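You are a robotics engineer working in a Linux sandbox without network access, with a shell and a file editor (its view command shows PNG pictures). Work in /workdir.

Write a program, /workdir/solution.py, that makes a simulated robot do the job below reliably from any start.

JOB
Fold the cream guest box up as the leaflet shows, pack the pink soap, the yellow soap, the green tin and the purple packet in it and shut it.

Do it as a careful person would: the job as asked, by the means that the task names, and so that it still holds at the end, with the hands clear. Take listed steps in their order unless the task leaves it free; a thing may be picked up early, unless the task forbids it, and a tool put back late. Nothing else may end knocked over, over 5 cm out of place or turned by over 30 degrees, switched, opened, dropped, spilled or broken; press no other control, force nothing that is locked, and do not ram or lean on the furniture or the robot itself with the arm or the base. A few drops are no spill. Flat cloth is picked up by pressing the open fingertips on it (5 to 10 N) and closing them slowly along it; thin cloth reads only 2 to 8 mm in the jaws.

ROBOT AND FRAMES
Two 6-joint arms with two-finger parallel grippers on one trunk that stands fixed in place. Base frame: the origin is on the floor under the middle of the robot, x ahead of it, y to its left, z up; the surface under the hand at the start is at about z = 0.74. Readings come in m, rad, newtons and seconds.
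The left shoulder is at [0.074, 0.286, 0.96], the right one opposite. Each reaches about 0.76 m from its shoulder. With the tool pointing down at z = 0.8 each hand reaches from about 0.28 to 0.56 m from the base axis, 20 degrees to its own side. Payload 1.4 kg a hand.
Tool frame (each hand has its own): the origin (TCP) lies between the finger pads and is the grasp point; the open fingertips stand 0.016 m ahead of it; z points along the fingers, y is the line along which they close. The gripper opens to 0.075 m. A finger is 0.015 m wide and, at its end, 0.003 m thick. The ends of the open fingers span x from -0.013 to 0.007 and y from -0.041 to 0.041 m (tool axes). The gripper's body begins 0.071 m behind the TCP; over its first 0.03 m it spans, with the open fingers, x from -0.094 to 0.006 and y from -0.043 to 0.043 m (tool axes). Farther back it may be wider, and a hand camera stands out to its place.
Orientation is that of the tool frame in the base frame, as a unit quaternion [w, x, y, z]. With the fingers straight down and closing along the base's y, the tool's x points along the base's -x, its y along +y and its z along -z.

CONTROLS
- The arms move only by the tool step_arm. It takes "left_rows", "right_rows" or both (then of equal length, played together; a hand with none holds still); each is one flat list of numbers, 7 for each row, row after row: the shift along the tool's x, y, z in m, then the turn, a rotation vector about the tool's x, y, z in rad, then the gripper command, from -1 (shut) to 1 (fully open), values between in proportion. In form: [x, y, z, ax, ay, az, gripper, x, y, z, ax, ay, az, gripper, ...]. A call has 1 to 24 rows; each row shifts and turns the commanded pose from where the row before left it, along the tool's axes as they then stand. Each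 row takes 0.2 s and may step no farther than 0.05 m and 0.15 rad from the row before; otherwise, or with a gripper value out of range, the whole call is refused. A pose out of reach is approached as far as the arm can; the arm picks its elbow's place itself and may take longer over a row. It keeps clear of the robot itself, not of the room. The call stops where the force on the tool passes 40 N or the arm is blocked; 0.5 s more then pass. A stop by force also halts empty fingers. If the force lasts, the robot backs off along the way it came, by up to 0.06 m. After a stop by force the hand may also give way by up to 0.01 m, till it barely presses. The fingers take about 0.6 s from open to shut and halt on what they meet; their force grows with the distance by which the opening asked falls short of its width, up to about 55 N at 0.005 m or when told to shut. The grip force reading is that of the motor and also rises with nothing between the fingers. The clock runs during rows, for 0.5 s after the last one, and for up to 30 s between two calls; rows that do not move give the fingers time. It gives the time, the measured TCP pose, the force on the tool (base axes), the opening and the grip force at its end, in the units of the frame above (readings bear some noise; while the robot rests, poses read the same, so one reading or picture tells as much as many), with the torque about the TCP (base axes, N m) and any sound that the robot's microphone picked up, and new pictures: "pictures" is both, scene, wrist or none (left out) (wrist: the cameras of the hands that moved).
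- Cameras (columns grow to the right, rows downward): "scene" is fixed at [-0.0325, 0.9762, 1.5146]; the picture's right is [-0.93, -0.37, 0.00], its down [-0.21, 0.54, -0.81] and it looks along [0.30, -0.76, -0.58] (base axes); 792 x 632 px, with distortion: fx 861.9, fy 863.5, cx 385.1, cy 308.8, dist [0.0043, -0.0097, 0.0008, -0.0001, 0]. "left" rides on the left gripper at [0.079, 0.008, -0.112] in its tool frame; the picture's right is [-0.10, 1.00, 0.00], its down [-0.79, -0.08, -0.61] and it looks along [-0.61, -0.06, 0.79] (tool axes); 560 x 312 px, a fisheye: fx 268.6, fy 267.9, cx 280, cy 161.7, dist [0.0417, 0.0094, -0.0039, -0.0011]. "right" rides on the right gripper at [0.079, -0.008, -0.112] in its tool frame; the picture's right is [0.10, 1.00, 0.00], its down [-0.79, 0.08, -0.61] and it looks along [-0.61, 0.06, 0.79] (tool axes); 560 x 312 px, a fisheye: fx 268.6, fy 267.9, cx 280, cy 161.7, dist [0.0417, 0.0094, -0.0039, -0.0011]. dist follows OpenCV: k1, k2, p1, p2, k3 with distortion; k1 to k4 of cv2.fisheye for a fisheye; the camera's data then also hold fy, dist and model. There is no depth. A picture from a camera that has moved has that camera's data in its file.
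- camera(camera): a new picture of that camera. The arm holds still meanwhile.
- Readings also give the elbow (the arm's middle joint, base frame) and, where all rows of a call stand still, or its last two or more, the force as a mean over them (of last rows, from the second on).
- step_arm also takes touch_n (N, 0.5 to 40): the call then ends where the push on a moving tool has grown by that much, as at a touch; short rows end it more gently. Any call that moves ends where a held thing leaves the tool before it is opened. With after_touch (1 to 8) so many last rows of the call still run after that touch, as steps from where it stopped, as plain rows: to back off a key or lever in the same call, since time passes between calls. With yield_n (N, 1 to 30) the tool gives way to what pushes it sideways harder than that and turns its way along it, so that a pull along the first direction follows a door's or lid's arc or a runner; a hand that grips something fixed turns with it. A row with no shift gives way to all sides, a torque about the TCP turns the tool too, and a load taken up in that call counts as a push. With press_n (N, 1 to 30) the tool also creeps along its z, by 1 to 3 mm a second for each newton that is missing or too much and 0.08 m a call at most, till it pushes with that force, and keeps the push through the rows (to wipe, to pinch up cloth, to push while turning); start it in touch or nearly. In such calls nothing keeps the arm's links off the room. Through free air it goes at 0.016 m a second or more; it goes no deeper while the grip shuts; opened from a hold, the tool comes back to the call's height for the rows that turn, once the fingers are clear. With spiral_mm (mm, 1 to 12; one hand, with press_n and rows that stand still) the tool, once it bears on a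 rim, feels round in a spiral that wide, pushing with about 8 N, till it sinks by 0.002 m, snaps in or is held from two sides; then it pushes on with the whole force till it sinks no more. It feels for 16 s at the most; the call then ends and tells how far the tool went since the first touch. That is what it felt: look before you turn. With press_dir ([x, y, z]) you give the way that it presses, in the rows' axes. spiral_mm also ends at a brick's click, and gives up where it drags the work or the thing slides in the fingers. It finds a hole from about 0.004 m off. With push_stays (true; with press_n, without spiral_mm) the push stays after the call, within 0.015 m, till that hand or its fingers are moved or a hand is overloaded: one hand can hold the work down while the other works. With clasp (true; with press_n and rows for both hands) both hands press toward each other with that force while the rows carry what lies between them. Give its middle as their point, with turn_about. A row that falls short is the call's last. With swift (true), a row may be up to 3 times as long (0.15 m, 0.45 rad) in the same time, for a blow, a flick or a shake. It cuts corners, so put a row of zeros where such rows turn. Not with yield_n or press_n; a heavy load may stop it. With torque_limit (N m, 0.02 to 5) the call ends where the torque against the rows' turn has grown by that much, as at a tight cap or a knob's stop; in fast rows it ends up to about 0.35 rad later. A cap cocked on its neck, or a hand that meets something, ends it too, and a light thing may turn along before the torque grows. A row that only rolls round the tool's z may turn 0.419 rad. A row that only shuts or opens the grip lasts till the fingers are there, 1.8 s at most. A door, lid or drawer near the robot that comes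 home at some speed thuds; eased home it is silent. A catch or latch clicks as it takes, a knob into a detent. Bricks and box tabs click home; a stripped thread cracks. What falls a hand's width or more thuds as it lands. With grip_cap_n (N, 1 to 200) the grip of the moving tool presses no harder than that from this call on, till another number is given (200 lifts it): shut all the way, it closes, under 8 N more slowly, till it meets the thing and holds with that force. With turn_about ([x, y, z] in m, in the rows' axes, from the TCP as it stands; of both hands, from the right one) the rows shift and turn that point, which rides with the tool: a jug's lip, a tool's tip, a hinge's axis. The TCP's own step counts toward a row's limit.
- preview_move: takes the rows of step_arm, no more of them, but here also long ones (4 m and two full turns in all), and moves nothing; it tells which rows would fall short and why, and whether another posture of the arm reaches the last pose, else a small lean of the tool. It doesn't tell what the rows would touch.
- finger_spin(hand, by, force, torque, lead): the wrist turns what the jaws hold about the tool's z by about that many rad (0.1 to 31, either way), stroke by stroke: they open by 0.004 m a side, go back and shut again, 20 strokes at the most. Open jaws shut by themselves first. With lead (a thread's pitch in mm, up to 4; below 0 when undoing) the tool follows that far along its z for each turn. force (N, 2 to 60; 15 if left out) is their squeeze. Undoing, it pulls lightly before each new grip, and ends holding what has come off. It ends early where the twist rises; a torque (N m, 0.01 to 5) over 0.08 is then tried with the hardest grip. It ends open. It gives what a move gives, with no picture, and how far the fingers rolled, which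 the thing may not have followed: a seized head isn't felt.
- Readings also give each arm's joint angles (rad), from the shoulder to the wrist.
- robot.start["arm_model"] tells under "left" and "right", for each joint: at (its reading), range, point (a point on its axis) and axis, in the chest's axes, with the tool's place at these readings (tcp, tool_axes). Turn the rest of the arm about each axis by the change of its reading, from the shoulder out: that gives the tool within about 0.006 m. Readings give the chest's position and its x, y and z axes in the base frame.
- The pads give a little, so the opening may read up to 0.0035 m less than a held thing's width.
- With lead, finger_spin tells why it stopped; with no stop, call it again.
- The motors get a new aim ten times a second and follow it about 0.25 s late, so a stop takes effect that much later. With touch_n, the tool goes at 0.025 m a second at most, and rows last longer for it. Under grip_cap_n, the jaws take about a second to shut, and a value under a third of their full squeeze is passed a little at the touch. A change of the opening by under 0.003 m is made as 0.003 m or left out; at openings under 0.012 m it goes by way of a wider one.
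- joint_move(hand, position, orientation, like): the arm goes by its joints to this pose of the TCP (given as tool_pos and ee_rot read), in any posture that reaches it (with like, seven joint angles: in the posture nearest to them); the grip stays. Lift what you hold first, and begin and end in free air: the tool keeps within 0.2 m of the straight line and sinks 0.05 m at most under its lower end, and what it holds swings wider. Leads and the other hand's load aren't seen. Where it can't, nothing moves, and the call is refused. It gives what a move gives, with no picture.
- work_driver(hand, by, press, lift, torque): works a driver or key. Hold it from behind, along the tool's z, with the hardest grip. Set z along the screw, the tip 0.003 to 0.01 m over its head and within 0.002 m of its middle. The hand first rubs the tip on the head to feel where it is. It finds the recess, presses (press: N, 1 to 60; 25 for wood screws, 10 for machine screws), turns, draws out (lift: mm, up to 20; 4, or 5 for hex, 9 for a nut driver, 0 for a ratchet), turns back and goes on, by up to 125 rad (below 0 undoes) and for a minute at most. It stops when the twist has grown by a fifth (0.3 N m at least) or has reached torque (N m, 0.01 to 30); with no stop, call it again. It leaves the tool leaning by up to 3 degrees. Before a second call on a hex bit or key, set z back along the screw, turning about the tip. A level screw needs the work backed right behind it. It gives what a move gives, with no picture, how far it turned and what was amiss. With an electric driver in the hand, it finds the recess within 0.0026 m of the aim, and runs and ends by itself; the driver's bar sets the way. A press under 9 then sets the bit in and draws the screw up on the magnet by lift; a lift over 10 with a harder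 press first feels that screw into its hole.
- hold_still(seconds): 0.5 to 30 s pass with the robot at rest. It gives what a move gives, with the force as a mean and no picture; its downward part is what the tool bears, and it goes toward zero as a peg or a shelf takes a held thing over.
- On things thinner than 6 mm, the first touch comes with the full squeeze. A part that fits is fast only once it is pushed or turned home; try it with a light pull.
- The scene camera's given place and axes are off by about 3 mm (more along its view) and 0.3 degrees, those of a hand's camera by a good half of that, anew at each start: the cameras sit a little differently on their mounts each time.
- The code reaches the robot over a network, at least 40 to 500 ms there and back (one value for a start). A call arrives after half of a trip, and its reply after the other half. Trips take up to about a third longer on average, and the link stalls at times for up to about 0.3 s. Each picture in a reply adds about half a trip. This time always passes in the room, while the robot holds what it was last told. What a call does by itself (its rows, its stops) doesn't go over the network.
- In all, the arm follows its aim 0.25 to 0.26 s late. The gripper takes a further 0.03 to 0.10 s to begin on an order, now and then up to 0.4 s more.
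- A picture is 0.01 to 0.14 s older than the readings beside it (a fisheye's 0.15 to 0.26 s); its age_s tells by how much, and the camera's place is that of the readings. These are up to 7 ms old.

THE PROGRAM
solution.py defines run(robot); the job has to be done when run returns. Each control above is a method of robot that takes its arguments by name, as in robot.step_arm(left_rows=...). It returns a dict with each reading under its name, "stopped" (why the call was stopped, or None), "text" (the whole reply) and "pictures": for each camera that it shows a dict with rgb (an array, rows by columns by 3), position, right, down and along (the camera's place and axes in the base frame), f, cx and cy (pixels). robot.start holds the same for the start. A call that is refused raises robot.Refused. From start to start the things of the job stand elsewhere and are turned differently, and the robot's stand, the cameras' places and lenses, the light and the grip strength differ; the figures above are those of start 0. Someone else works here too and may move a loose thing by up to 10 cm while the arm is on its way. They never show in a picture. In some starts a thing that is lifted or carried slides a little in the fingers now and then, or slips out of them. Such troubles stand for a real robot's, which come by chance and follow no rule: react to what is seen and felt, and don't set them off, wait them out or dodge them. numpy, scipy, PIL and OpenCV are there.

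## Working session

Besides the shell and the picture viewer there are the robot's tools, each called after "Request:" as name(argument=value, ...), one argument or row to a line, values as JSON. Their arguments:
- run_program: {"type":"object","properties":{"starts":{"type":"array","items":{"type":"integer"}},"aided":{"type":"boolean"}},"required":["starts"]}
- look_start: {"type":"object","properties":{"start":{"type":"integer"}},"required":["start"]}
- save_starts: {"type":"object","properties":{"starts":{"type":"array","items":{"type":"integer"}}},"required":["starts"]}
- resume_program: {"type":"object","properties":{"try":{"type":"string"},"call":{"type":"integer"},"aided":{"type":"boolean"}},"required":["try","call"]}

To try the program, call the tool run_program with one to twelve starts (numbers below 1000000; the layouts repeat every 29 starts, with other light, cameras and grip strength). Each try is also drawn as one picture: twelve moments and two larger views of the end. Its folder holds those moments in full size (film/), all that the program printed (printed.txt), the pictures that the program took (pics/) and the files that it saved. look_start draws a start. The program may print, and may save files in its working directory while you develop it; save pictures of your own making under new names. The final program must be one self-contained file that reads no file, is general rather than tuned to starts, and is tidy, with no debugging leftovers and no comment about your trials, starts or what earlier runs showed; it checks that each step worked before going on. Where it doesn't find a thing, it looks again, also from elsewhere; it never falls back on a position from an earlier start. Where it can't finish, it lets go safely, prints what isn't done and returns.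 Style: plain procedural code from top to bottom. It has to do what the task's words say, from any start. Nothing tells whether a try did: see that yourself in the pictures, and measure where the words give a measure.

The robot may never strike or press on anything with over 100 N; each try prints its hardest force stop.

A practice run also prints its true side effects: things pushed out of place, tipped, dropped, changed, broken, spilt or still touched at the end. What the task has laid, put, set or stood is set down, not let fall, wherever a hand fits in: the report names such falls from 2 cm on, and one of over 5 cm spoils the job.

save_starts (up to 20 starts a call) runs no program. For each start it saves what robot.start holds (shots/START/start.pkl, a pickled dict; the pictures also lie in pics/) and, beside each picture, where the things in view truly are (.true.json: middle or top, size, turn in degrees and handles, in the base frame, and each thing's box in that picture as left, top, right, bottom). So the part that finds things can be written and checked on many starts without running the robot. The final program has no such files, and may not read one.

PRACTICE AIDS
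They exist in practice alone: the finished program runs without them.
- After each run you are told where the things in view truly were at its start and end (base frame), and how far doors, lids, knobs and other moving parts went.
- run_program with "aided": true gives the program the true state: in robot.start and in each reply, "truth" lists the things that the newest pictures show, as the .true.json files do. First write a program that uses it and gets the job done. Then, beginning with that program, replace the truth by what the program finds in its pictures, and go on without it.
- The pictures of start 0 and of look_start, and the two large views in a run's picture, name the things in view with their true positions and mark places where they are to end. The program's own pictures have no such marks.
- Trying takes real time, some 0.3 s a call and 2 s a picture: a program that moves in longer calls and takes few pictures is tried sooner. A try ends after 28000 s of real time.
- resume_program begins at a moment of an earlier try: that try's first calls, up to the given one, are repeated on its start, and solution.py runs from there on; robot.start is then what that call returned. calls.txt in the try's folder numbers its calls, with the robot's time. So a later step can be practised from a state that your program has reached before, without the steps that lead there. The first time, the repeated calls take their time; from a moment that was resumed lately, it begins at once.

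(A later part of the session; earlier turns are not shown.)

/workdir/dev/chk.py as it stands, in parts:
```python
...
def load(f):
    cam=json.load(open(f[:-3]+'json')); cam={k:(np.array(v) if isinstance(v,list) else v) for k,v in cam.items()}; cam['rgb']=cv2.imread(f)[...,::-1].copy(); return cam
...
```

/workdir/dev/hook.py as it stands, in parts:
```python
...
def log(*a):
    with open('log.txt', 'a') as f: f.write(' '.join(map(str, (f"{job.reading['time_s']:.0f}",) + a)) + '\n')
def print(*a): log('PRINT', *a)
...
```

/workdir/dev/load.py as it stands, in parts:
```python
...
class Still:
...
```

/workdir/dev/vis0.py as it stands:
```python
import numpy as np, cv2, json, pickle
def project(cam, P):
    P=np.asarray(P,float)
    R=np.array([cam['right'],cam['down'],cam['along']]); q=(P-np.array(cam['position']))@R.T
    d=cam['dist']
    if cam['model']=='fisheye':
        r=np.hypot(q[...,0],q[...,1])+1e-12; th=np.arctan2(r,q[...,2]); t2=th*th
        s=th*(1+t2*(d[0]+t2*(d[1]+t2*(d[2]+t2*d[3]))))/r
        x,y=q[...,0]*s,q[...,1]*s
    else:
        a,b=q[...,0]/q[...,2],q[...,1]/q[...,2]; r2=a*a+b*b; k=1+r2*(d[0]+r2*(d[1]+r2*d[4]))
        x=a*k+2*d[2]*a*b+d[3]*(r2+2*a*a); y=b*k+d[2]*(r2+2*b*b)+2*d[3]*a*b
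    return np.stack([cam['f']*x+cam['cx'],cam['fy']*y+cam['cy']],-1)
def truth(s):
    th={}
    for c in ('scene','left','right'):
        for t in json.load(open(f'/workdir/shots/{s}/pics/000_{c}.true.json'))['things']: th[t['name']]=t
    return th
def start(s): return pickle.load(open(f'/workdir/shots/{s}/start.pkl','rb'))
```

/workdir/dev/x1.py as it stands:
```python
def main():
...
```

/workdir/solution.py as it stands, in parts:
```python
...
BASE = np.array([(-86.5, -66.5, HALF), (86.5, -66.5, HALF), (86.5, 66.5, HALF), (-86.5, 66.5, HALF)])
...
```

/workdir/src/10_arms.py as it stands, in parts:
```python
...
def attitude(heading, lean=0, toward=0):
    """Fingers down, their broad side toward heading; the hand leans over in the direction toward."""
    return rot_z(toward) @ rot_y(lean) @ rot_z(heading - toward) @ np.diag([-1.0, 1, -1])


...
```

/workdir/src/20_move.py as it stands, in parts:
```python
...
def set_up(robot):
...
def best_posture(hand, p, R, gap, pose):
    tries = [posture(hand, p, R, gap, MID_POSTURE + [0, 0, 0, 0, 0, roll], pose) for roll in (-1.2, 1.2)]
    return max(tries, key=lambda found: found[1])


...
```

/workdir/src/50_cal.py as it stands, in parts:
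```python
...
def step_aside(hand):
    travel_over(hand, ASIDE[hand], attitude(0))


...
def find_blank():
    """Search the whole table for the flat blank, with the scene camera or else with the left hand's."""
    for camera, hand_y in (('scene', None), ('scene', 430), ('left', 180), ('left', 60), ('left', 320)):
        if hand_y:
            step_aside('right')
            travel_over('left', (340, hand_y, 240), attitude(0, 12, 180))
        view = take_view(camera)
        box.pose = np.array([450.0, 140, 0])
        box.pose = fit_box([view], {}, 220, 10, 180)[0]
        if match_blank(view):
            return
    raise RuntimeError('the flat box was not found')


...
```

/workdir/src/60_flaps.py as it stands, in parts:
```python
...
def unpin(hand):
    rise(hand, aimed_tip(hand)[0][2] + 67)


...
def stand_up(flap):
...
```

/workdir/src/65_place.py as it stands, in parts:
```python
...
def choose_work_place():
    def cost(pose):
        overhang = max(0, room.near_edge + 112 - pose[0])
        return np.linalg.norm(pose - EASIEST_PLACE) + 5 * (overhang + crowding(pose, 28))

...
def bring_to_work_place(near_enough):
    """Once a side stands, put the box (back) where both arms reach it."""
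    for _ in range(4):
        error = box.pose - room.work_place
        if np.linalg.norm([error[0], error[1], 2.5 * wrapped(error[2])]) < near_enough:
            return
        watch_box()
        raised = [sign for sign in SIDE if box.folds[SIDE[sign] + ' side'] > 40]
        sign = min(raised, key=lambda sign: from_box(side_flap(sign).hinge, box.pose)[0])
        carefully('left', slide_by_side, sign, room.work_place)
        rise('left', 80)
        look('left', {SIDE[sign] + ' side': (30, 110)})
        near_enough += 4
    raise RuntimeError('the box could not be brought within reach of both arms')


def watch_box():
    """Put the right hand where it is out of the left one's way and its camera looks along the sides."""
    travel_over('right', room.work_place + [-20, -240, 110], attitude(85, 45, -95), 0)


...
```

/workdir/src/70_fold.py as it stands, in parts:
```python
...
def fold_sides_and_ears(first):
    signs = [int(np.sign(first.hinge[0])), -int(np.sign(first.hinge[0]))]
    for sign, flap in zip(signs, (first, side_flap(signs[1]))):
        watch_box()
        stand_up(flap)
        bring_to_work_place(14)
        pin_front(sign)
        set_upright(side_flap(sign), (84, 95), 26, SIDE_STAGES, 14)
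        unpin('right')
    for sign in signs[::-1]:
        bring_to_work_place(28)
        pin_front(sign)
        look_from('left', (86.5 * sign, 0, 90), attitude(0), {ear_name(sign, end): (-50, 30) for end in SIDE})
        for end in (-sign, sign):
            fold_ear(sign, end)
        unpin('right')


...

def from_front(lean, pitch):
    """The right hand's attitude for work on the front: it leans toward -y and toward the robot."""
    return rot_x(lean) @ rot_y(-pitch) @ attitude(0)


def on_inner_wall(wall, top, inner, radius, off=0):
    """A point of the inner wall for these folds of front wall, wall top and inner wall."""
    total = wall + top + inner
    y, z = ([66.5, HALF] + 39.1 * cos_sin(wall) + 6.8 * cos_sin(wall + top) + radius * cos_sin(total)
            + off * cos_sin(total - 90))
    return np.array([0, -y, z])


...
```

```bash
                extra = [l[:90] for l in r['text'].split('\n') if l and not l.startswith(('time_s', 'left_', 'right_', 'chest', 'stops so')) and 'joints allow' not in l]
                if extra: log('   !!', extra)
            return r
        return call
_move_together = move_together
def move_together(paths, **k):
    _move_together(paths, **k)
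    f = sys._getframe(1)
    if f.f_code.co_name == 'move': f = f.f_back
    if f.f_code.co_name in ('travel', 'rise'): return
    e = pose_err(); r = job.reading
    log('.', f.f_code.co_name[:9], *[f"{h[0]}:{fmt(measured_tip(h), 1)} F{fmt(np.array(r[h + '_wrist_force']) @ rot_z(box.pose[2]))} g{read_gap(h):.1f}/{r[h + '_gripper_force']:.0f}" for h in paths], 'box' + fmt(e) if abs(e).max() > 2 else '', changed())
_take_view = take_view; VIEWS = []
def take_view(c):
    v = _take_view(c); VIEWS.append({k: x for k, x in v.items() if k != 'edges'}); del VIEWS[:-4]; return v
_fit_box = fit_box
def fit_box(*a):
    r = _fit_box(*a); D['q'] = D.get('q', '') + f'{r[3]:.0f}/{r[2]:.0f} '; return r
_look = look
def look(hand, loose):
    before = box.pose.copy(), dict(box.folds); D['fresh'] = set(); D['q'] = ''
    try: _look(hand, loose)
    finally:
        D['n'] += 1; T = {k: D['T'][k]['now'] for k in SHORT if k in D['fresh']}
        pickle.dump(dict(views=VIEWS[-3:], before=before, loose=loose, after=(box.pose, box.folds), true=(true_pose(), T), known={k: D['T'][k]['now'] for k in SHORT if k in D['T']}), open(f"look{D['n']:02d}.pkl", 'wb'))
        log(f"LOOK{D['n']}", fmt(box.pose), 'e' + fmt(pose_err(), 1), D['q'], *[f"{SHORT[k]}={box.folds[k]:.0f}" + (f"({T[k]:.0f})" if k in T else '') for k in SHORT if k in loose or k in T and abs(T[k] - box.folds[k]) > 5])
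_fit_arm = fit_arm
def fit_arm(h, s):
    r = _fit_arm(h, s); D['cal' + h] = f"{h[0]} n{len(s)} res{r:.2f}"; return r
_calibrate = calibrate
def calibrate(n):
    _calibrate(n); D['gauge'] = None; t = true_pose()
    if t is not None: D['gauge'] = box.pose.copy(), t
    log('CAL', D.get('calleft'), D.get('calright'), *[fmt(arms[h].errors[11:14], 1) for h in HANDS])
_survey_table = survey_table
def survey_table():
    _survey_table(); pickle.dump((VIEWS, box.pose, room.clearance), open('survey.pkl', 'wb')); log('SURVEY', room.near_edge, room.far_side)
_choose_first_side = choose_first_side
def choose_first_side():
    r = _choose_first_side(); log('PLAN', fmt(box.pose), '->', fmt(r[0]), r[1].name, r[1].heading, 'work', fmt(room.work_place)); return r
def mark(name):
    pickle.dump((arms, box, room, D, {k: v for k, v in vars(job).items() if k not in ('robot', 'reading')}), open(f'state_{name}.pkl', 'wb')); log('MARK', name, 'call', job.robot.calls)
def restore(folder, name):
    a, b, r, d, j = pickle.load(open(f'/workdir/runs/{folder}/state_{name}.pkl', 'rb'))
    for h in HANDS: vars(arms[h]).update(vars(a[h]))
    vars(box).update(vars(b)); vars(room).update(vars(r)); D.update(d); vars(job).update(j)
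    job.robot.calls = int([l for l in open(f'/workdir/runs/{folder}/log.txt') if f'MARK {name} ' in l][0].split()[-1])
def _marked(f):
    def g(*a): mark(f.__name__); return f(*a)
    return g
for _n in ('fold_sides_and_ears', 'fold_front', 'fold_lid', 'pack_things', 'shut_lid'):
    if _n in globals(): globals()[_n] = _marked(globals()[_n])
_run = globals().get('run')
def run(robot):
    robot = Spy(robot)
    try:
        if 'main' in globals(): set_up(robot); main()
        else: _run(robot)
    except Exception: log('ERR', traceback.format_exc()[-700:])
    log('END cpu', round(time.process_time()), changed())
E
cat > dev/x1.py <<'E'
def main():
    fold_sides_and_ears(place_blank()); fold_front(); fold_lid(); mark('pack_things')
E
cat > dev/dry2.py <<'E'
"""dry run of solution.py without physics: python3 dev/dry2.py start [edge far workx worky]"""
import sys,os; sys.path.insert(0,'/workdir/dev')
from vis0 import start,truth
import builtins
exec(compile(open('/workdir/solution.py').read(),'solution.py','exec'))
say=builtins.print; n=int(sys.argv[1]); A=[float(x) for x in sys.argv[2:]]; TR=truth(n); WORST={}
def log(*a):
    if a[0] in('ERR','PRINT','PLAN','END'): say(round(job.reading['time_s']),*a)
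class Fake:
    def __init__(s):
        s.start=start(n); s.r=dict(s.start,text='',stopped=None); s.c=None
    def step_arm(s,**kw):
        rows={h:np.reshape(kw[h+'_rows'],(-1,7)) for h in HANDS if h+'_rows' in kw}; k=len(list(rows.values())[0])
        if s.c is None: s.c={h:read_pose(h) for h in HANDS}; s.q={h:np.array(s.r[h+'_joint angles'])[JOINTS] for h in HANDS}; s.g={h:75 for h in HANDS}
        f=sys._getframe(1); names=[]
        while f: names.append(f.f_code.co_name); f=f.f_back
        names=[x for x in names if x not in('call','play_rows','move_together','move','carefully','g')]; tag='<'.join(names[:3])
        for i in range(k):
            jm=9
            for h in rows:
                r=rows[h][i]; p,R=s.c[h]; s.c[h]=(p+R@r[:3]*1e3,R@rotation(r[3:6])); s.q[h],m=inverse(arms[h].nominal,*s.c[h],s.q[h]); s.g[h]=(r[6]+1)*37.5
                if m<jm: jm=m; lim=arms[h].nominal['limits']; jn=h[0]+str(np.minimum(s.q[h]-lim[:,0],lim[:,1]-s.q[h]).argmin()+1)
            if i%2 and i<k-1: continue
            a,b=[np.vstack(arm_parts(arms[h].nominal,s.q[h],s.g[h])) for h in HANDS]
            ap=(np.linalg.norm(a[:,None,:3]-b[None,:,:3],axis=2)-a[:,None,3]-b[None,:,3]).min()
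            for key,v,lo in (('apart',ap,8),('shelf',min(shelf_clearance((a if h=='left' else b)[:-2]) for h in rows),12),('joint '+jn,np.degrees(jm),3.5)):
                if v<lo: WORST[tag,key]=min(WORST.get((tag,key),99),round(v))
        for h in HANDS:
            p,R=forward(arms[h].nominal,arms[h].q-arms[h].give)[:2]; s.r[h+'_tool_pos']=(p+TABLE)/1e3; s.r[h+'_ee_rot']=np.roll(Rotation.from_matrix(R).as_quat(),1); s.r[h+'_joint angles']=np.insert(arms[h].q,2,0); s.r[h+'_gripper_width']=max(s.g[h],HELD[0] if h=='right' else 2)/1e3
        if 'lock_front' in tag and s.g['right']<11: job.clicks+=1
        s.r['time_s']+=k*.2+.8; return dict(s.r)
    def hold_still(s,seconds): s.r['time_s']+=seconds; return dict(s.r)
    def camera(s,camera): return s.start
HELD=[2]
def find_blank(): b=TR['cream guest box']; box.pose=np.r_[np.array(b['centre'][:2])*1e3,b['yaw']]
def take_view(c): return {}
def match_blank(v): return dict(p=0,R=0)
def fit_arm(h,s): D['n'+h]=len(s); return 0
def survey_table():
    room.near_edge,room.far_side=A[:2] if A else (200,620); room.clearance=np.full(CELLS.shape[:2],99.); say('cal',D['nleft'],D['nright'])
    for h in HANDS: step_aside(h)
if len(A)>2:
    def choose_work_place(): room.work_place=np.array([A[2],A[3],A[4] if len(A)>4 else 0])
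def look(h,loose): D['n']+=1
def mark(n): pass
_carefully=carefully
def carefully(h,step,*a):
    r=_carefully(h,step,*a); k=step.__name__
    if k in('pinch_up','turn_up','overbend'): box.folds[a[0].name]=dict(pinch_up=16,turn_up=55,overbend=87)[k]
    if k=='twist_ear': box.folds[ear_name(*a[:2])]=85
    if k=='lock_front': box.folds['front wall']=89
    if k=='lift_lid': box.folds['back wall']=21
    if k=='raise_back_wall': box.folds.update({'back wall':48,'lid':13})
    if k=='tuck_flap': box.folds.update({'back wall':88,'lid':92,'lid flap':88})
    return r
_free_lean=free_lean; LE=[]
def free_lean(flap,p,w,pose):
    r=_free_lean(flap,p,w,pose)
    if pose is box.pose and r!=w: LE.append(f'{SHORT[flap.name]}:{r}/{w}')
    return r
if os.path.exists('/workdir/dev/dry_pack.py'): exec(open('/workdir/dev/dry_pack.py').read())
os.chdir('/tmp'); run(Fake()); say('cal',D.get('nleft'),D.get('nright'),'looks',D['n'],*LE)
for k,v in WORST.items(): say('  ',*k,v)
E
cat > dev/mk.sh <<'E'
cd /workdir; cat src/*.py dev/hook.py ${1:+dev/$1.py} > solution.py
E
export OMP_NUM_THREADS=1 OPENBLAS_NUM_THREADS=1; sh dev/mk.sh x1; (timeout 280 python3 dev/dry2.py 22 290 750 405 185 > /tmp/o1 2>&1 &  time timeout 280 python3 dev/dry2.py 0; wait; cat /tmp/o1)
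```

```text
cal 3 4
35 PLAN 377,99,-10 -> 377,99,-10 left side -90 work 370,145,0
cal 7 10 looks 40 LS:14/36 RS:10/36 lw:22/36 rw:18/36
cal 3 4
34 PLAN 539,201,34 -> 405,190,34 left side -90 work 405,185,0
47 PLAN 405,190,34 -> 405,190,34 left side -90 work 405,185,0
452 PRINT raise_front was stopped: out of reach
465 PRINT raise_front was stopped: out of reach
478 PRINT raise_front was stopped: out of reach
491 PRINT raise_front was stopped: out of reach
505 PRINT raise_front was stopped: out of reach
518 PRINT raise_front was stopped: out of reach
531 PRINT raise_front was stopped: out of reach
534 ERR Traceback (most recent call last):
  File "solution.py", line 1563, in run
  File "solution.py", line 1568, in main
  File "solution.py", line 1555, in g
  File "solution.py", line 1404, in fold_front
RuntimeError: the tabs of the front wall did not lock

cal 8 10 looks 29 RS:6/36
real	0m10.571s
user	0m18.531s
sys	0m0.345s
```

```bash
cd /workdir; wc -l src/*; export OMP_NUM_THREADS=1 OPENBLAS_NUM_THREADS=1; cat > /tmp/t.py <<'E'
exec(open('/workdir/dev/load.py').read())
set_up(Still(start(0)))
K={'drawn10':(on_inner_wall(84,2,2,26),from_front(2,10)),'drawn20':(on_inner_wall(84,2,2,26),from_front(2,20)),'drawn25':(on_inner_wall(84,2,2,26)-[10,0,0],from_front(2,25)),'rolled10':(on_inner_wall(0,86,14,26),from_front(-10,10)),'rolled20':(on_inner_wall(0,86,14,26),from_front(-10,20)),'lock':((-10,-58,15),from_front(0,20)),'lockup':((-10,-63,85),from_front(0,20)),'push':((-10,-60,70),from_front(32,20)),'pinL':((70,-138,68),attitude(15,48,-85)),'pinB':((10,22,70),attitude(-25,38,-110)),'tuck':((0,-48,70),from_front(17,8)),'pack':((34,28,60),attitude(90,25,-90))}
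for k,(p,R) in K.items():
    out=[]
    for x in (330,350,370,390,410):
        y=300
        while y>0 and best_posture('right',p,R,10,np.array([x,y,0.]))[1]<.2: y-=5
        out.append(y)
    print(k,out)
E
python3 /tmp/t.py
```

```text
  149 src/10_arms.py
  223 src/20_move.py
  150 src/30_see.py
  229 src/40_box.py
  115 src/50_cal.py
  192 src/60_flaps.py
  166 src/65_place.py
  249 src/70_fold.py
 1473 total
drawn10 [225, 210, 200, 185, 165]
drawn20 [250, 240, 230, 220, 205]
drawn25 [270, 260, 250, 240, 230]
rolled10 [200, 190, 175, 160, 145]
rolled20 [235, 225, 215, 205, 190]
lock [245, 235, 225, 215, 200]
lockup [235, 225, 215, 205, 190]
push [300, 300, 300, 300, 300]
pinL [300, 300, 300, 300, 275]
pinB [300, 295, 280, 265, 250]
tuck [270, 255, 240, 225, 210]
pack [170, 155, 140, 120, 100]
```

```bash
cd /workdir; python3 - <<'E'
import re
s=open('src/70_fold.py').read()
s=s.replace("def from_front(lean, pitch):","def from_front(lean, pitch=20):")
s=re.sub(r"from_front\(([^()]*(?:\([^()]*(?:\([^()]*\))?[^()]*\))?), [12]0\)",r"from_front(\1)",s)
open('src/70_fold.py','w').write(s)
E
grep -n "from_front" src/70_fold.py | cut -c1-140
export OMP_NUM_THREADS=1 OPENBLAS_NUM_THREADS=1; sh dev/mk.sh x1; for a in "22 290 750 405 185" "17 150 500 345 145" "10 230 650" "9 285 690 400 145" "25 285 740 400 145" "12 190 660"; do echo "== $a"; python3 dev/dry2.py $a; done
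```

```text
82:def from_front(lean, pitch=20):
108:        return to(on_inner_wall(0, total - 14, 14, radius), from_front(90 - total), push=(0, 1, 0))
111:        return to(on_inner_wall(wall, (total - wall) / 2, (total - wall) / 2, radius), from_front(90 - total),
115:    radius = scoop('right', flap, box.folds['wall top'] + box.folds['inner wall'], 40, from_front(40), 26) - 6.8
136:        return to(p + [x, 0, 0], from_front(lean), gap, np.r_[0, force])
141:    travel('right', on_inner_wall(wall, top, inner, 55, 12) + [x, 0, 0], from_front(32), 40)
151:        move('right', to((x, inside - 61, height), from_front(np.clip(1.3 * (goal - 22), 0, 30)), inside + 12,
158:    move('right', to((x, -63, measured_tip('right')[2]), from_front(0), push=NO_PUSH), to(gap=34), WAIT, WAIT)
174:        look_from('right', (0, -115, 95), from_front(25), FRONT_FOLDS)
== 22 290 750 405 185
cal 3 4
34 PLAN 539,201,34 -> 405,190,34 left side -90 work 405,185,0
47 PLAN 405,190,34 -> 405,190,34 left side -90 work 405,185,0
cal 8 10 looks 41 RS:6/36 rw:10/36
== 17 150 500 345 145
cal 4 4
41 PLAN 329,206,-15 -> 390,170,-15 left side -90 work 345,145,0
52 PLAN 390,170,-15 -> 390,170,-15 left side -90 work 345,145,0
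cal 8 9 looks 41 LS:20/36 RS:0/36 lw:8/36 rw:0/36
   travel<scoop<turn_up shelf 12
   pin<pin_front<fold_sides_and_ears shelf 10
== 10 230 650
cal 3 4
35 PLAN 470,163,-173 -> 345,163,-173 left side -90 work 370,145,0
49 PLAN 345,163,-173 -> 345,163,-173 left side -90 work 370,145,0
cal 7 10 looks 42 LS:20/36 LS:-6/-20 RS:10/36 lw:22/36 rw:18/36
== 9 285 690 400 145
cal 3 4
37 PLAN 519,100,77 -> 405,150,77 left side -90 work 400,145,0
50 PLAN 405,150,77 -> 405,150,77 left side -90 work 400,145,0
cal 8 10 looks 41 LS:26/36 RS:4/36 lw:28/36 rw:12/36
   travel<scoop<turn_up apart -28
   travel<scoop<turn_up joint l4 1
   scoop<turn_up<stand_up apart -14
== 25 285 740 400 145
cal 3 4
37 PLAN 477,159,-62 -> 405,150,-62 left side 90 work 400,145,0
49 PLAN 405,150,-62 -> 405,150,-62 left side 90 work 400,145,0
cal 7 10 looks 42 RS:4/36 lw:28/36 rw:12/36
== 12 190 660
cal 3 4
35 PLAN 382,158,165 -> 382,158,165 right side -90 work 370,145,0
cal 6 10 looks 40 RS:22/36 LS:16/36 lw:22/36 rw:18/36
```

```bash
cd /workdir; python3 - <<'E'
s=open('src/70_fold.py').read()
s=s.replace("""        watch_box()
        stand_up(flap)
        bring_to_work_place(14)""","""        stand_up(flap)
        bring_to_work_place(14)""")
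s=s.replace("""SIDE_STAGES, 14)
        unpin('right')
""","""SIDE_STAGES, 14)
        watch_box()
""")
open('src/70_fold.py','w').write(s)
s=open('src/65_place.py').read()
s=s.replace("room.near_edge + 112","room.near_edge + 88")
s=s.replace("""        watch_box()
        raised =""","""        step_aside('right')
        raised =""")
open('src/65_place.py','w').write(s)
E
sh dev/mk.sh x1
```

```text
(no output)
```

Request:
run_program(
  starts=[29,31,39],
  aided=true,
)

```text
start 29: the program ran to its end; ended at 302 s after 161 calls; force stops 0; side effects: none; picture: runs/056_start29/film.png
truly, at the start (base frame, m): cream guest box middle [0.377, 0.099, 0.741], turned -10.0 degrees; pink soap middle [0.31, -0.202, 0.756], turned -114.0 degrees; cream guest box inside top [0.377, 0.101, 0.743], turned -10.0 degrees; yellow soap middle [0.277, -0.279, 0.756], turned -114.0 degrees; green tin middle [0.38, -0.232, 0.755], turned -114.0 degrees; purple packet middle [0.346, -0.309, 0.756], turned -114.0 degrees; cream guest box left front ear middle [0.257, 0.032, 0.741], turned to -0.0 degrees (shut 90.0, open 0.0); cream guest box wall top middle [0.358, -0.008, 0.741], turned to -0.0 degrees (shut 90.0, open 0.0); cream guest box inner wall middle [0.354, -0.03, 0.741], turned to 0.0 degrees (shut 90.0, open 0.0); cream guest box front wall middle [0.362, 0.014, 0.741], turned to -0.0 degrees (shut 90.0, open 0.0); cherry wood tray middle [0.328, -0.256, 0.746], turned -114.0 degrees; cream guest box left side middle [0.272, 0.118, 0.741], turned to 0.0 degrees (shut 90.0, open 0.0); cream guest box right front ear middle [0.466, -0.005, 0.741], turned to -0.0 degrees (shut 90.0, open 0.0); cream guest box left back ear middle [0.287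, 0.202, 0.741], turned to 0.0 degrees (shut 90.0, open 0.0); cream guest box back wall middle [0.392, 0.184, 0.741], turned to -0.0 degrees (shut 90.0, open 0.0); cream guest box right side middle [0.481, 0.081, 0.741], turned to 0.0 degrees (shut 90.0, open 0.0)
truly, at the end (base frame, m): cream guest box middle [0.541, 0.116, 0.742], turned -17.0 degrees; pink soap middle [0.31, -0.202, 0.756], turned -114.0 degrees; cream guest box inside top [0.542, 0.117, 0.743], turned -17.0 degrees; green tin middle [0.38, -0.232, 0.755], turned -114.0 degrees; purple packet middle [0.346, -0.309, 0.756], turned -114.0 degrees; cream guest box inner wall middle [0.503, -0.01, 0.742], turned to 0.0 degrees (shut 90.0, open 0.0); cream guest box wall top middle [0.51, 0.011, 0.742], turned to 0.0 degrees (shut 90.0, open 0.0); cream guest box left side middle [0.448, 0.144, 0.758], turned to 57.4 degrees (shut 90.0, open 0.0); cream guest box front wall middle [0.516, 0.033, 0.742], turned to -0.2 degrees (shut 90.0, open 0.0); cream guest box left front ear middle [0.423, 0.06, 0.758], turned to -0.0 degrees (shut 90.0, open 0.0); cream guest box left back ear middle [0.473, 0.225, 0.758], turned to 0.0 degrees (shut 90.0, open 0.0); cream guest box right front ear middle [0.617, 0.001, 0.742], turned to 0.8 degrees (shut 90.0, open 0.0); cream guest box back wall middle [0.566, 0.198, 0.742], turned to 0.0 degrees (shut 90.0, open 0.0); cream guest box left lid wing middle [0.498, 0.306, 0.742], turned to 0.2 degrees (shut 90.0, open 0.0); cream guest box right side middle [0.643, 0.085, 0.742], turned to 0.1 degrees (shut 90.0, open 0.0); cream guest box lid middle [0.59, 0.276, 0.742], turned to 0.2 degrees (shut 90.0, open 0.0)
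truly, parts that move: cream guest box left front ear turns from 90 (shut) to 0 (open) degrees: -0 at the start, -0 to -0 on the way, -0 at the end; cream guest box wall top turns from 90 (shut) to 0 (open) degrees: -0 at the start, -0.1 to -0 on the way, 0 at the end; cream guest box inner wall turns from 90 (shut) to 0 (open) degrees: 0 at the start, -0.1 to 0 on the way, 0 at the end; cream guest box front wall turns from 90 (shut) to 0 (open) degrees: -0 at the start, -0.5 to 0.2 on the way, -0.2 at the end; cream guest box left side turns from 90 (shut) to 0 (open) degrees: 0 at the start, 0 to 110.5 on the way, 57.4 at the end; cream guest box right front ear turns from 90 (shut) to 0 (open) degrees: -0 at the start, -0 to 0.8 on the way, 0.8 at the end; cream guest box left back ear turns from 90 (shut) to 0 (open) degrees: 0 at the start, 0 to 0 on the way, 0 at the end; cream guest box back wall turns from 90 (shut) to 0 (open) degrees: -0 at the start, -0.1 to 1.2 on the way, 0 at the end

start 31: the program ran to its end; ended at 432 s after 188 calls; force stops 2, the hardest at 43 N; side effects: guest box inner is still touched; guest box does not stay where it was left; picture: runs/056_start31/film.png
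truly, at the start (base frame, m): cream guest box middle [0.524, 0.194, 0.741], turned -13.0 degrees; pink soap middle [0.401, -0.181, 0.756], turned -3.0 degrees; cream guest box inside top [0.525, 0.195, 0.743], turned -13.0 degrees; yellow soap middle [0.485, -0.185, 0.756], turned -3.0 degrees; green tin middle [0.404, -0.106, 0.755], turned -3.0 degrees; purple packet middle [0.488, -0.109, 0.756], turned -3.0 degrees; cream guest box left front ear middle [0.402, 0.131, 0.741], turned to -0.0 degrees (shut 90.0, open 0.0); muddy handkerchief middle [0.147, -0.582, 0.761], its own corners [[0.267, -0.502, 0.761], [0.074, -0.462, 0.761], [0.033, -0.657, 0.761], [0.226, -0.697, 0.761]], 100% lying open; cream guest box left side middle [0.421, 0.217, 0.741], turned to 0.0 degrees (shut 90.0, open 0.0); damp guest towel middle [0.502, -0.622, 0.775], its own corners [[0.593, -0.591, 0.763], [0.494, -0.536, 0.763], [0.344, -0.714, 0.763], [0.599, -0.728, 0.764]], 49% lying open; cream guest box inner wall middle [0.496, 0.065, 0.741], turned to 0.0 degrees (shut 90.0, open 0.0); cream guest box wall top middle [0.501, 0.087, 0.741], turned to -0.0 degrees (shut 90.0, open 0.0); cream guest box front wall middle [0.506, 0.109, 0.741], turned to -0.0 degrees (shut 90.0, open 0.0); cream guest box left back ear middle [0.44, 0.3, 0.741], turned to 0.0 degrees (shut 90.0, open 0.0); cherry wood tray middle [0.444, -0.145, 0.746], turned -3.0 degrees; cream guest box back wall middle [0.543, 0.278, 0.741], turned to -0.0 degrees (shut 90.0, open 0.0)
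truly, at the end (base frame, m): cream guest box middle [0.275, -0.029, 0.736], turned 52.0 degrees; pink soap middle [0.401, -0.181, 0.756], turned -3.0 degrees; cream guest box inside top [0.273, -0.027, 0.737], turned 52.0 degrees; yellow soap middle [0.485, -0.185, 0.756], turned -3.0 degrees; green tin middle [0.404, -0.106, 0.755], turned -3.0 degrees; purple packet middle [0.488, -0.109, 0.756], turned -3.0 degrees; cream guest box inner wall middle [0.325, -0.133, 0.8], turned to -0.8 degrees (shut 90.0, open 0.0); cream guest box right front ear middle [0.358, -0.033, 0.846], turned to 0.1 degrees (shut 90.0, open 0.0); cream guest box wall top middle [0.316, -0.115, 0.79], turned to -0.7 degrees (shut 90.0, open 0.0); cream guest box front wall middle [0.307, -0.097, 0.778], turned to -0.1 degrees (shut 90.0, open 0.0); cherry wood tray middle [0.444, -0.145, 0.746], turned -3.0 degrees; cream guest box right side middle [0.326, 0.036, 0.803], turned to 1.2 degrees (shut 90.0, open 0.0); cream guest box left front ear middle [0.249, -0.153, 0.734], turned to -6.1 degrees (shut 90.0, open 0.0); cream guest box right back ear middle [0.294, 0.104, 0.761], turned to 0.1 degrees (shut 90.0, open 0.0); cream guest box left side middle [0.217, -0.083, 0.693], turned to 85.5 degrees (shut 90.0, open 0.0); cream guest box back wall middle [0.243, 0.039, 0.694], turned to 0.0 degrees (shut 90.0, open 0.0)
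truly, parts that move: cream guest box left front ear turns from 90 (shut) to 0 (open) degrees: -0 at the start, -17.9 to 0.3 on the way, -6.1 at the end; cream guest box left side turns from 90 (shut) to 0 (open) degrees: 0 at the start, -0.1 to 144.1 on the way, 85.5 at the end; cream guest box inner wall turns from 90 (shut) to 0 (open) degrees: 0 at the start, -0.8 to 0.4 on the way, -0.8 at the end; cream guest box wall top turns from 90 (shut) to 0 (open) degrees: -0 at the start, -0.7 to -0 on the way, -0.7 at the end; cream guest box front wall turns from 90 (shut) to 0 (open) degrees: -0 at the start, -0.4 to 0.6 on the way, -0.1 at the end; cream guest box left back ear turns from 90 (shut) to 0 (open) degrees: 0 at the start, -18.3 to 0.4 on the way, -6.5 at the end; cream guest box back wall turns from 90 (shut) to 0 (open) degrees: -0 at the start, -0 to 0.3 on the way, 0 at the end; cream guest box left lid wing turns from 90 (shut) to 0 (open) degrees: 0 at the start, 0 to 0 on the way, 0 at the end

start 39: the program ran to its end; ended at 335 s after 158 calls; force stops 0; side effects: guest box right side is still touched; picture: runs/056_start39/film.png
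truly, at the start (base frame, m): cream guest box middle [0.47, 0.163, 0.741], turned -173.0 degrees; pink soap middle [0.329, -0.213, 0.756], turned -16.0 degrees; cream guest box inside top [0.47, 0.161, 0.743], turned -173.0 degrees; yellow soap middle [0.409, -0.237, 0.756], turned -16.0 degrees; green tin middle [0.35, -0.14, 0.755], turned -16.0 degrees; purple packet middle [0.43, -0.164, 0.756], turned -16.0 degrees; cherry wood tray middle [0.38, -0.189, 0.746], turned -16.0 degrees; cream guest box right side middle [0.364, 0.15, 0.741], turned to 0.0 degrees (shut 90.0, open 0.0); cream guest box right back ear middle [0.375, 0.065, 0.741], turned to 0.0 degrees (shut 90.0, open 0.0); cream guest box right front ear middle [0.354, 0.237, 0.741], turned to -0.0 degrees (shut 90.0, open 0.0); cream guest box right lid wing middle [0.395, -0.018, 0.741], turned to 0.0 degrees (shut 90.0, open 0.0); cream guest box back wall middle [0.48, 0.077, 0.741], turned to -0.0 degrees (shut 90.0, open 0.0); cream guest box lid flap middle [0.499, -0.079, 0.741], turned to 0.0 degrees (shut 90.0, open 0.0); cream guest box front wall middle [0.459, 0.248, 0.741], turned to -0.0 degrees (shut 90.0, open 0.0); cream guest box lid middle [0.49, -0.003, 0.741], turned to 0.0 degrees (shut 90.0, open 0.0); cream guest box wall top middle [0.456, 0.271, 0.741], turned to -0.0 degrees (shut 90.0, open 0.0)
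truly, at the end (base frame, m): cream guest box middle [0.23, 0.0, 0.09], turned 158.0 degrees; pink soap middle [0.329, -0.213, 0.756], turned -16.0 degrees; cream guest box inside top [0.23, 0.002, 0.089], turned 158.0 degrees; yellow soap middle [0.409, -0.237, 0.756], turned -16.0 degrees; green tin middle [0.35, -0.14, 0.755], turned -16.0 degrees; purple packet middle [0.43, -0.164, 0.756], turned -16.0 degrees; cherry wood tray middle [0.38, -0.189, 0.746], turned -16.0 degrees; guest box leaflet middle [0.808, 0.172, 0.873], turned -107.0 degrees
truly, parts that move: cream guest box right side turns from 90 (shut) to 0 (open) degrees: 0 at the start, 0 to 1.4 on the way, 1.4 at the end; cream guest box right back ear turns from 90 (shut) to 0 (open) degrees: 0 at the start, 0 to 0 on the way, 0 at the end; cream guest box right front ear turns from 90 (shut) to 0 (open) degrees: -0 at the start, -0 to 0.1 on the way, 0.1 at the end; cream guest box right lid wing turns from 90 (shut) to 0 (open) degrees: 0 at the start, 0 to 0 on the way, 0 at the end; cream guest box back wall turns from 90 (shut) to 0 (open) degrees: -0 at the start, -0 to 0.4 on the way, -0 at the end; cream guest box lid flap turns from 90 (shut) to 0 (open) degrees: 0 at the start, 0 to 0 on the way, 0 at the end; cream guest box front wall turns from 90 (shut) to 0 (open) degrees: -0 at the start, -1.1 to 0.5 on the way, -1.1 at the end; cream guest box lid turns from 90 (shut) to 0 (open) degrees: 0 at the start, 0 to 0 on the way, 0 at the end
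```

```bash
cd /workdir; cat > dev/lg.sh <<'E'
# lg.sh NNN [lines] [width] [all]: without 4th argument the lines of single moves are left out
for d in runs/$1*; do echo $d; if [ -z "$4" ]; then grep -v '^[0-9]* \. ' $d/log.txt; else cat $d/log.txt; fi | cut -c1-${3:-130} | tail -n ${2:-30}; done
E
sh dev/lg.sh 056 26
```

```text
runs/056_start29
112 MARK fold_sides_and_ears call 74
115 LOOK3 382,95,-10 e1.8,0.1,0.0 516/536  LS=1(0)
133 LOOK4 382,94,-10 e0.7,1.3,0.2 595/635  LS=17(18)
148 LOOK5 391,91,-10 e-0.1,0.5,-0.1 503/607  LS=55(54)
160 LOOK6 383,140,-1 e1.2,-0.4,0.0 493/594  LS=53(54)
171 LOOK7 384,140,-1 e0.2,-0.6,-0.0 498/604  LS=52(54)
202 LOOK8 453,129,-0 e-0.2,-0.7,-0.5 202/625 410/504  LS=46(45)
237 LOOK9 488,124,-6 e0.4,-0.1,0.2 213/650 483/626  LS=56(56)
271 LOOK10 520,121,-12 e-1.0,-0.8,-0.3 420/585  LS=58(59)
302 LOOK11 551,112,-17 e-3.5,-0.5,0.0 389/530  LS=56(57)
302 ERR main()
                                           ~~~~^^
  File "solution.py", line 1567, in main
    fold_sides_and_ears(place_blank()); fold_front(); fold_lid(); mark('pack_things')
    ~~~~~~~~~~~~~~~~~~~^^^^^^^^^^^^^^^
  File "solution.py", line 1554, in g
    def g(*a): mark(f.__name__); return f(*a)
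                                        ~^^^^
  File "solution.py", line 1289, in fold_sides_and_ears
    set_upright(side_flap(sign), (84, 95), 26, SIDE_STAGES, 14)
    ~~~~~~~~~~~^^^^^^^^^^^^^^^^^^^^^^^^^^^^^^^^^^^^^^^^^^^^^^^^
  File "solution.py", line 1058, in set_upright
    raise RuntimeError(f'the {flap.name} does not stay upright')
RuntimeError: the left side does not stay upright

302 END cpu 39 
runs/056_start31
321 LOOK9 459,246,-10 e0.3,0.3,-0.1 283/294  LS=15(18)
327    !! ['stopped in row 6 (left hand): the force on the tool passed its limit at 43 N (the readings']
329 PRINT turn_up was stopped: stopped in row 6 (left hand): the force on the tool passed its limit at 43 N (the readings are from
336 LOOK10 458,246,-10 e0.6,0.2,-0.2 284/297  LS=16(18)
355 LOOK11 467,245,-10 e-0.5,0.7,0.8 255/305  LS=53(55)
371 LOOK12 382,145,0 e1.8,0.7,-0.0 286/344  LS=53(55)
384 LOOK13 383,143,0 e0.7,2.3,0.0 230/284  LS=53(55)
418 LOOK14 384,144,-0 e0.9,2.1,0.6 252/311  LS=88(86) lfe=0(-6) lbe=0(-6)
430 LOOK15 384,144,-0 e-109.2,-171.2,52.6 96/432 120/439  RS=0(1) lfe=0(-6)
430 ERR ^^^^^^^^^^^^^^^^^^^^^^^^^^^^^^^^^^
  File "solution.py", line 340, in move
    move_together({hand: path}, **options)
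    ~~~~~~~~~~~~~^^^^^^^^^^^^^^^^^^^^^^^^^
  File "solution.py", line 1512, in move_together
    _move_together(paths, **k)
    ~~~~~~~~~~~~~~^^^^^^^^^^^^
  File "solution.py", line 330, in move_together
    rows = plan_rows(paths, speed, turn)
  File "solution.py", line 286, in plan_rows
    rows[hand].append(motor_row(hand, p, start['R'] @ rotation(twist * s), gap, push))
                      ~~~~~~~~~^^^^^^^^^^^^^^^^^^^^^^^^^^^^^^^^^^^^^^^^^^^^^^^^^^^^^^
  File "solution.py", line 257, in motor_row
    raise InterruptedError('out of reach')
InterruptedError: out of reach

430 END cpu 127 
runs/056_start39
171 LOOK4 384,198,-175 e0.6,-0.5,-0.0 447/465  LS=-1(0)
194 LOOK5 383,198,-176 e0.1,-1.3,0.0 526/548  LS=17(18)
213 LOOK6 378,193,-175 e0.7,-0.9,0.4 480/558  LS=53(53)
242 LOOK7 373,140,-8 e0.4,-2.8,-0.2 474/559  LS=52(53)
262 LOOK8 380,144,0 e1.6,-2.1,0.2 490/563  LS=53(53)
275 LOOK9 380,145,0 e0.7,-3.1,0.1 429/512  LS=53(53)
311 LOOK10 382,146,-0 e-0.3,-3.6,0.5 421/556  LS=88(86) lfe=0(-7) lbe=0(-7)
317    !! ['heard: thud']
332 LOOK11 382,146,-0 e-144.9,-155.9,158.5 64/629 99/544 86/646 62/437  RS=0
332 ERR ^^^^^^^^^^^^^^^^^^^^^^^^^^^^^^^^^^
  File "solution.py", line 340, in move
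    move_together({hand: path}, **options)
    ~~~~~~~~~~~~~^^^^^^^^^^^^^^^^^^^^^^^^^
  File "solution.py", line 1512, in move_together
    _move_together(paths, **k)
    ~~~~~~~~~~~~~~^^^^^^^^^^^^
  File "solution.py", line 330, in move_together
    rows = plan_rows(paths, speed, turn)
  File "solution.py", line 286, in plan_rows
    rows[hand].append(motor_row(hand, p, start['R'] @ rotation(twist * s), gap, push))
                      ~~~~~~~~~^^^^^^^^^^^^^^^^^^^^^^^^^^^^^^^^^^^^^^^^^^^^^^^^^^^^^^
  File "solution.py", line 257, in motor_row
    raise InterruptedError('out of reach')
InterruptedError: out of reach

332 END cpu 42 WT=-2 IW=-2
```

```bash
cd /workdir; sed -n '/LOOK6/,/LOOK8/p' runs/056_start29/log.txt | cut -c1-130; echo; sed -n '/LOOK8/,/LOOK11/p' runs/056_start39/log.txt | cut -c1-130; echo; grep -v '^[0-9]* \. ' runs/056_start31/log.txt | head -24 | cut -c1-150; sed -n '/LOOK8/,/LOOK10/p' runs/056_start31/log.txt | cut -c1-130; grep -h "CAL\|SURV\|PLAN" runs/056_start29/log.txt runs/056_start39/log.txt
```

```text
160 LOOK6 383,140,-1 e1.2,-0.4,0.0 493/594  LS=53(54)
167 . pin r:71.0,-164.7,16.5 F1,-1,1 g0.0/42  
169 . pin r:74.3,-167.7,3.4 F-1,-2,19 g0.0/42  
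171 LOOK7 384,140,-1 e0.2,-0.6,-0.0 498/604  LS=52(54)
177 . grip_upri l:-79.6,-0.4,34.1 F-0,0,4 g2.4/41 box12,-3,-0 LS=85
180 . overbend l:-59.0,-3.1,34.9 F-1,-0,2 g2.2/41 box20,-8,-0 LS=110
183 . overbend l:-57.7,-5.0,12.4 F-1,0,1 g24.8/0 box68,-11,-0 LS=45
200 . overbend l:-98.3,1.1,63.3 F-1,0,-2 g24.8/0 box68,-11,-0 
202 LOOK8 453,129,-0 e-0.2,-0.7,-0.5 202/625 410/504  LS=46(45)

262 LOOK8 380,144,0 e1.6,-2.1,0.2 490/563  LS=53(53)
270 . pin r:69.7,-138.1,12.3 F0,-0,1 g0.0/39 box2,-2,0 
273 . pin r:69.5,-137.7,2.5 F1,0,16 g0.0/39 box2,-2,0 
275 LOOK9 380,145,0 e0.7,-3.1,0.1 429/512  LS=53(53)
284 . grip_upri l:-86.1,3.1,29.0 F-1,-0,2 g1.9/51 box1,-3,0 LS=90
287 . overbend l:-75.5,3.4,27.7 F-5,1,4 g1.9/51 box1,-3,0 LS=116
290 . overbend l:-65.4,3.1,18.9 F-5,2,14 g22.4/0 box2,-3,0 LS=140 lfe=-5 lbe=-5
308 . overbend l:-95.5,0.1,60.9 F2,-1,-2 g22.4/0 box2,-3,0 LS=86 lfe=-7 lbe=-7
311 LOOK10 382,146,-0 e-0.3,-3.6,0.5 421/556  LS=88(86) lfe=0(-7) lbe=0(-7)
317    !! ['heard: thud']
332 LOOK11 382,146,-0 e-144.9,-155.9,158.5 64/629 99/544 86/646 62/437  RS=0

41 LOOK1 522,195,-12 e2.4,-0.2,-0.6 409/435 
41 CAL l n3 res0.36 r n4 res0.39 -1.8,-0.9,-0.6 1.4,0.9,-0.4
41    !! ['left hand out of reach, approached as far as the arm can: row 7 (row 7: joint 4 at its end']
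62 SURVEY 288 660
62 PLAN 522,195,-12 -> 330,270,-12 right side -90 work 375,145,0
95 LOOK2 407,242,-11 e-0.0,-2.1,0.6 70/280 302/314 
95 PLAN 407,242,-11 -> 420,270,-11 left side -90 work 375,145,0
132 LOOK3 406,245,-11 e1.6,-3.2,0.6 282/287 
132 PLAN 406,245,-11 -> 420,270,-11 left side -90 work 375,145,0
164 LOOK4 407,247,-11 e0.8,-3.4,0.5 281/287 
164 PLAN 407,247,-11 -> 420,270,-11 left side -90 work 375,145,0
258 LOOK5 407,247,-11 e0.7,-3.4,0.4 248/257 
258 CAL l n8 res0.28 r n9 res0.27 -2.1,-0.7,-1.1 0.5,0.7,0.1
258 MARK fold_sides_and_ears call 100
264 LOOK6 408,247,-11 e-0.7,-0.6,0.2 224/253  LS=13(0)
274 PRINT turn_up was stopped: the left side is not between the fingers
280 LOOK7 458,245,-9 e0.5,0.5,0.5 128/285 235/239  LS=-1(-0)
290    !! ['stopped in row 14 (left hand): the force on the tool passed its limit at 42 N (the reading']
294 PRINT pinch_up was stopped: stopped in row 14 (left hand): the force on the tool passed its limit at 42 N (the readings are from after the stop); 
300 LOOK8 458,246,-10 e-0.0,-0.3,-0.1 233/237  LS=2(-0)
321 LOOK9 459,246,-10 e0.3,0.3,-0.1 283/294  LS=15(18)
327    !! ['stopped in row 6 (left hand): the force on the tool passed its limit at 43 N (the readings']
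329 PRINT turn_up was stopped: stopped in row 6 (left hand): the force on the tool passed its limit at 43 N (the readings are from after the stop); th
336 LOOK10 458,246,-10 e0.6,0.2,-0.2 284/297  LS=16(18)
300 LOOK8 458,246,-10 e-0.0,-0.3,-0.1 233/237  LS=2(-0)
306 . pinch_up l:-80.2,-4.5,4.9 F-1,1,1 g54.0/0  
309 . pinch_up l:-85.1,-4.6,0.9 F-3,1,30 g44.5/4  
311 . pinch_up l:-84.6,-4.6,0.9 F-4,1,34 g44.3/21  
314 . pinch_up l:-81.0,-5.4,5.9 F-2,-0,28 g41.7/8  LS=41
315 . pinch_up l:-83.9,-5.0,4.2 F-0,-1,29 g42.3/11  LS=18
318 . pinch_up l:-83.3,-3.4,25.8 F2,-0,-2 g52.4/0  
321 LOOK9 459,246,-10 e0.3,0.3,-0.1 283/294  LS=15(18)
327 . scoop l:-134.3,-5.8,3.1 F-2,-0,1 g26.0/0  
327    !! ['stopped in row 6 (left hand): the force on the tool passed its limit at 43 N (the readings']
329 PRINT turn_up was stopped: stopped in row 6 (left hand): the force on the tool passed its limit at 43 N (the readings are from
332 . let_go l:-149.8,-5.9,50.4 F2,-1,-1 g40.0/0  
336 LOOK10 458,246,-10 e0.6,0.2,-0.2 284/297  LS=16(18)
36 CAL l n3 res0.16 r n4 res0.57 -0.5,-0.1,-0.1 1.1,0.0,0.0
52 SURVEY 150 568
52 PLAN 383,94,-10 -> 383,94,-10 left side -90 work 370,145,0
112 CAL l n7 res0.42 r n10 res0.55 -0.3,1.5,-2.8 1.7,0.6,-0.6
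41 CAL l n3 res0.23 r n4 res0.27 -1.3,-0.3,0.7 1.7,-0.5,0.0
63 SURVEY 248 676
63 PLAN 476,153,-173 -> 360,210,-173 left side -90 work 370,145,0
80 PLAN 383,198,-175 -> 383,198,-175 left side -90 work 370,145,0
159 CAL l n7 res0.25 r n10 res0.26 -1.8,-0.2,0.1 1.8,-0.9,0.0
```

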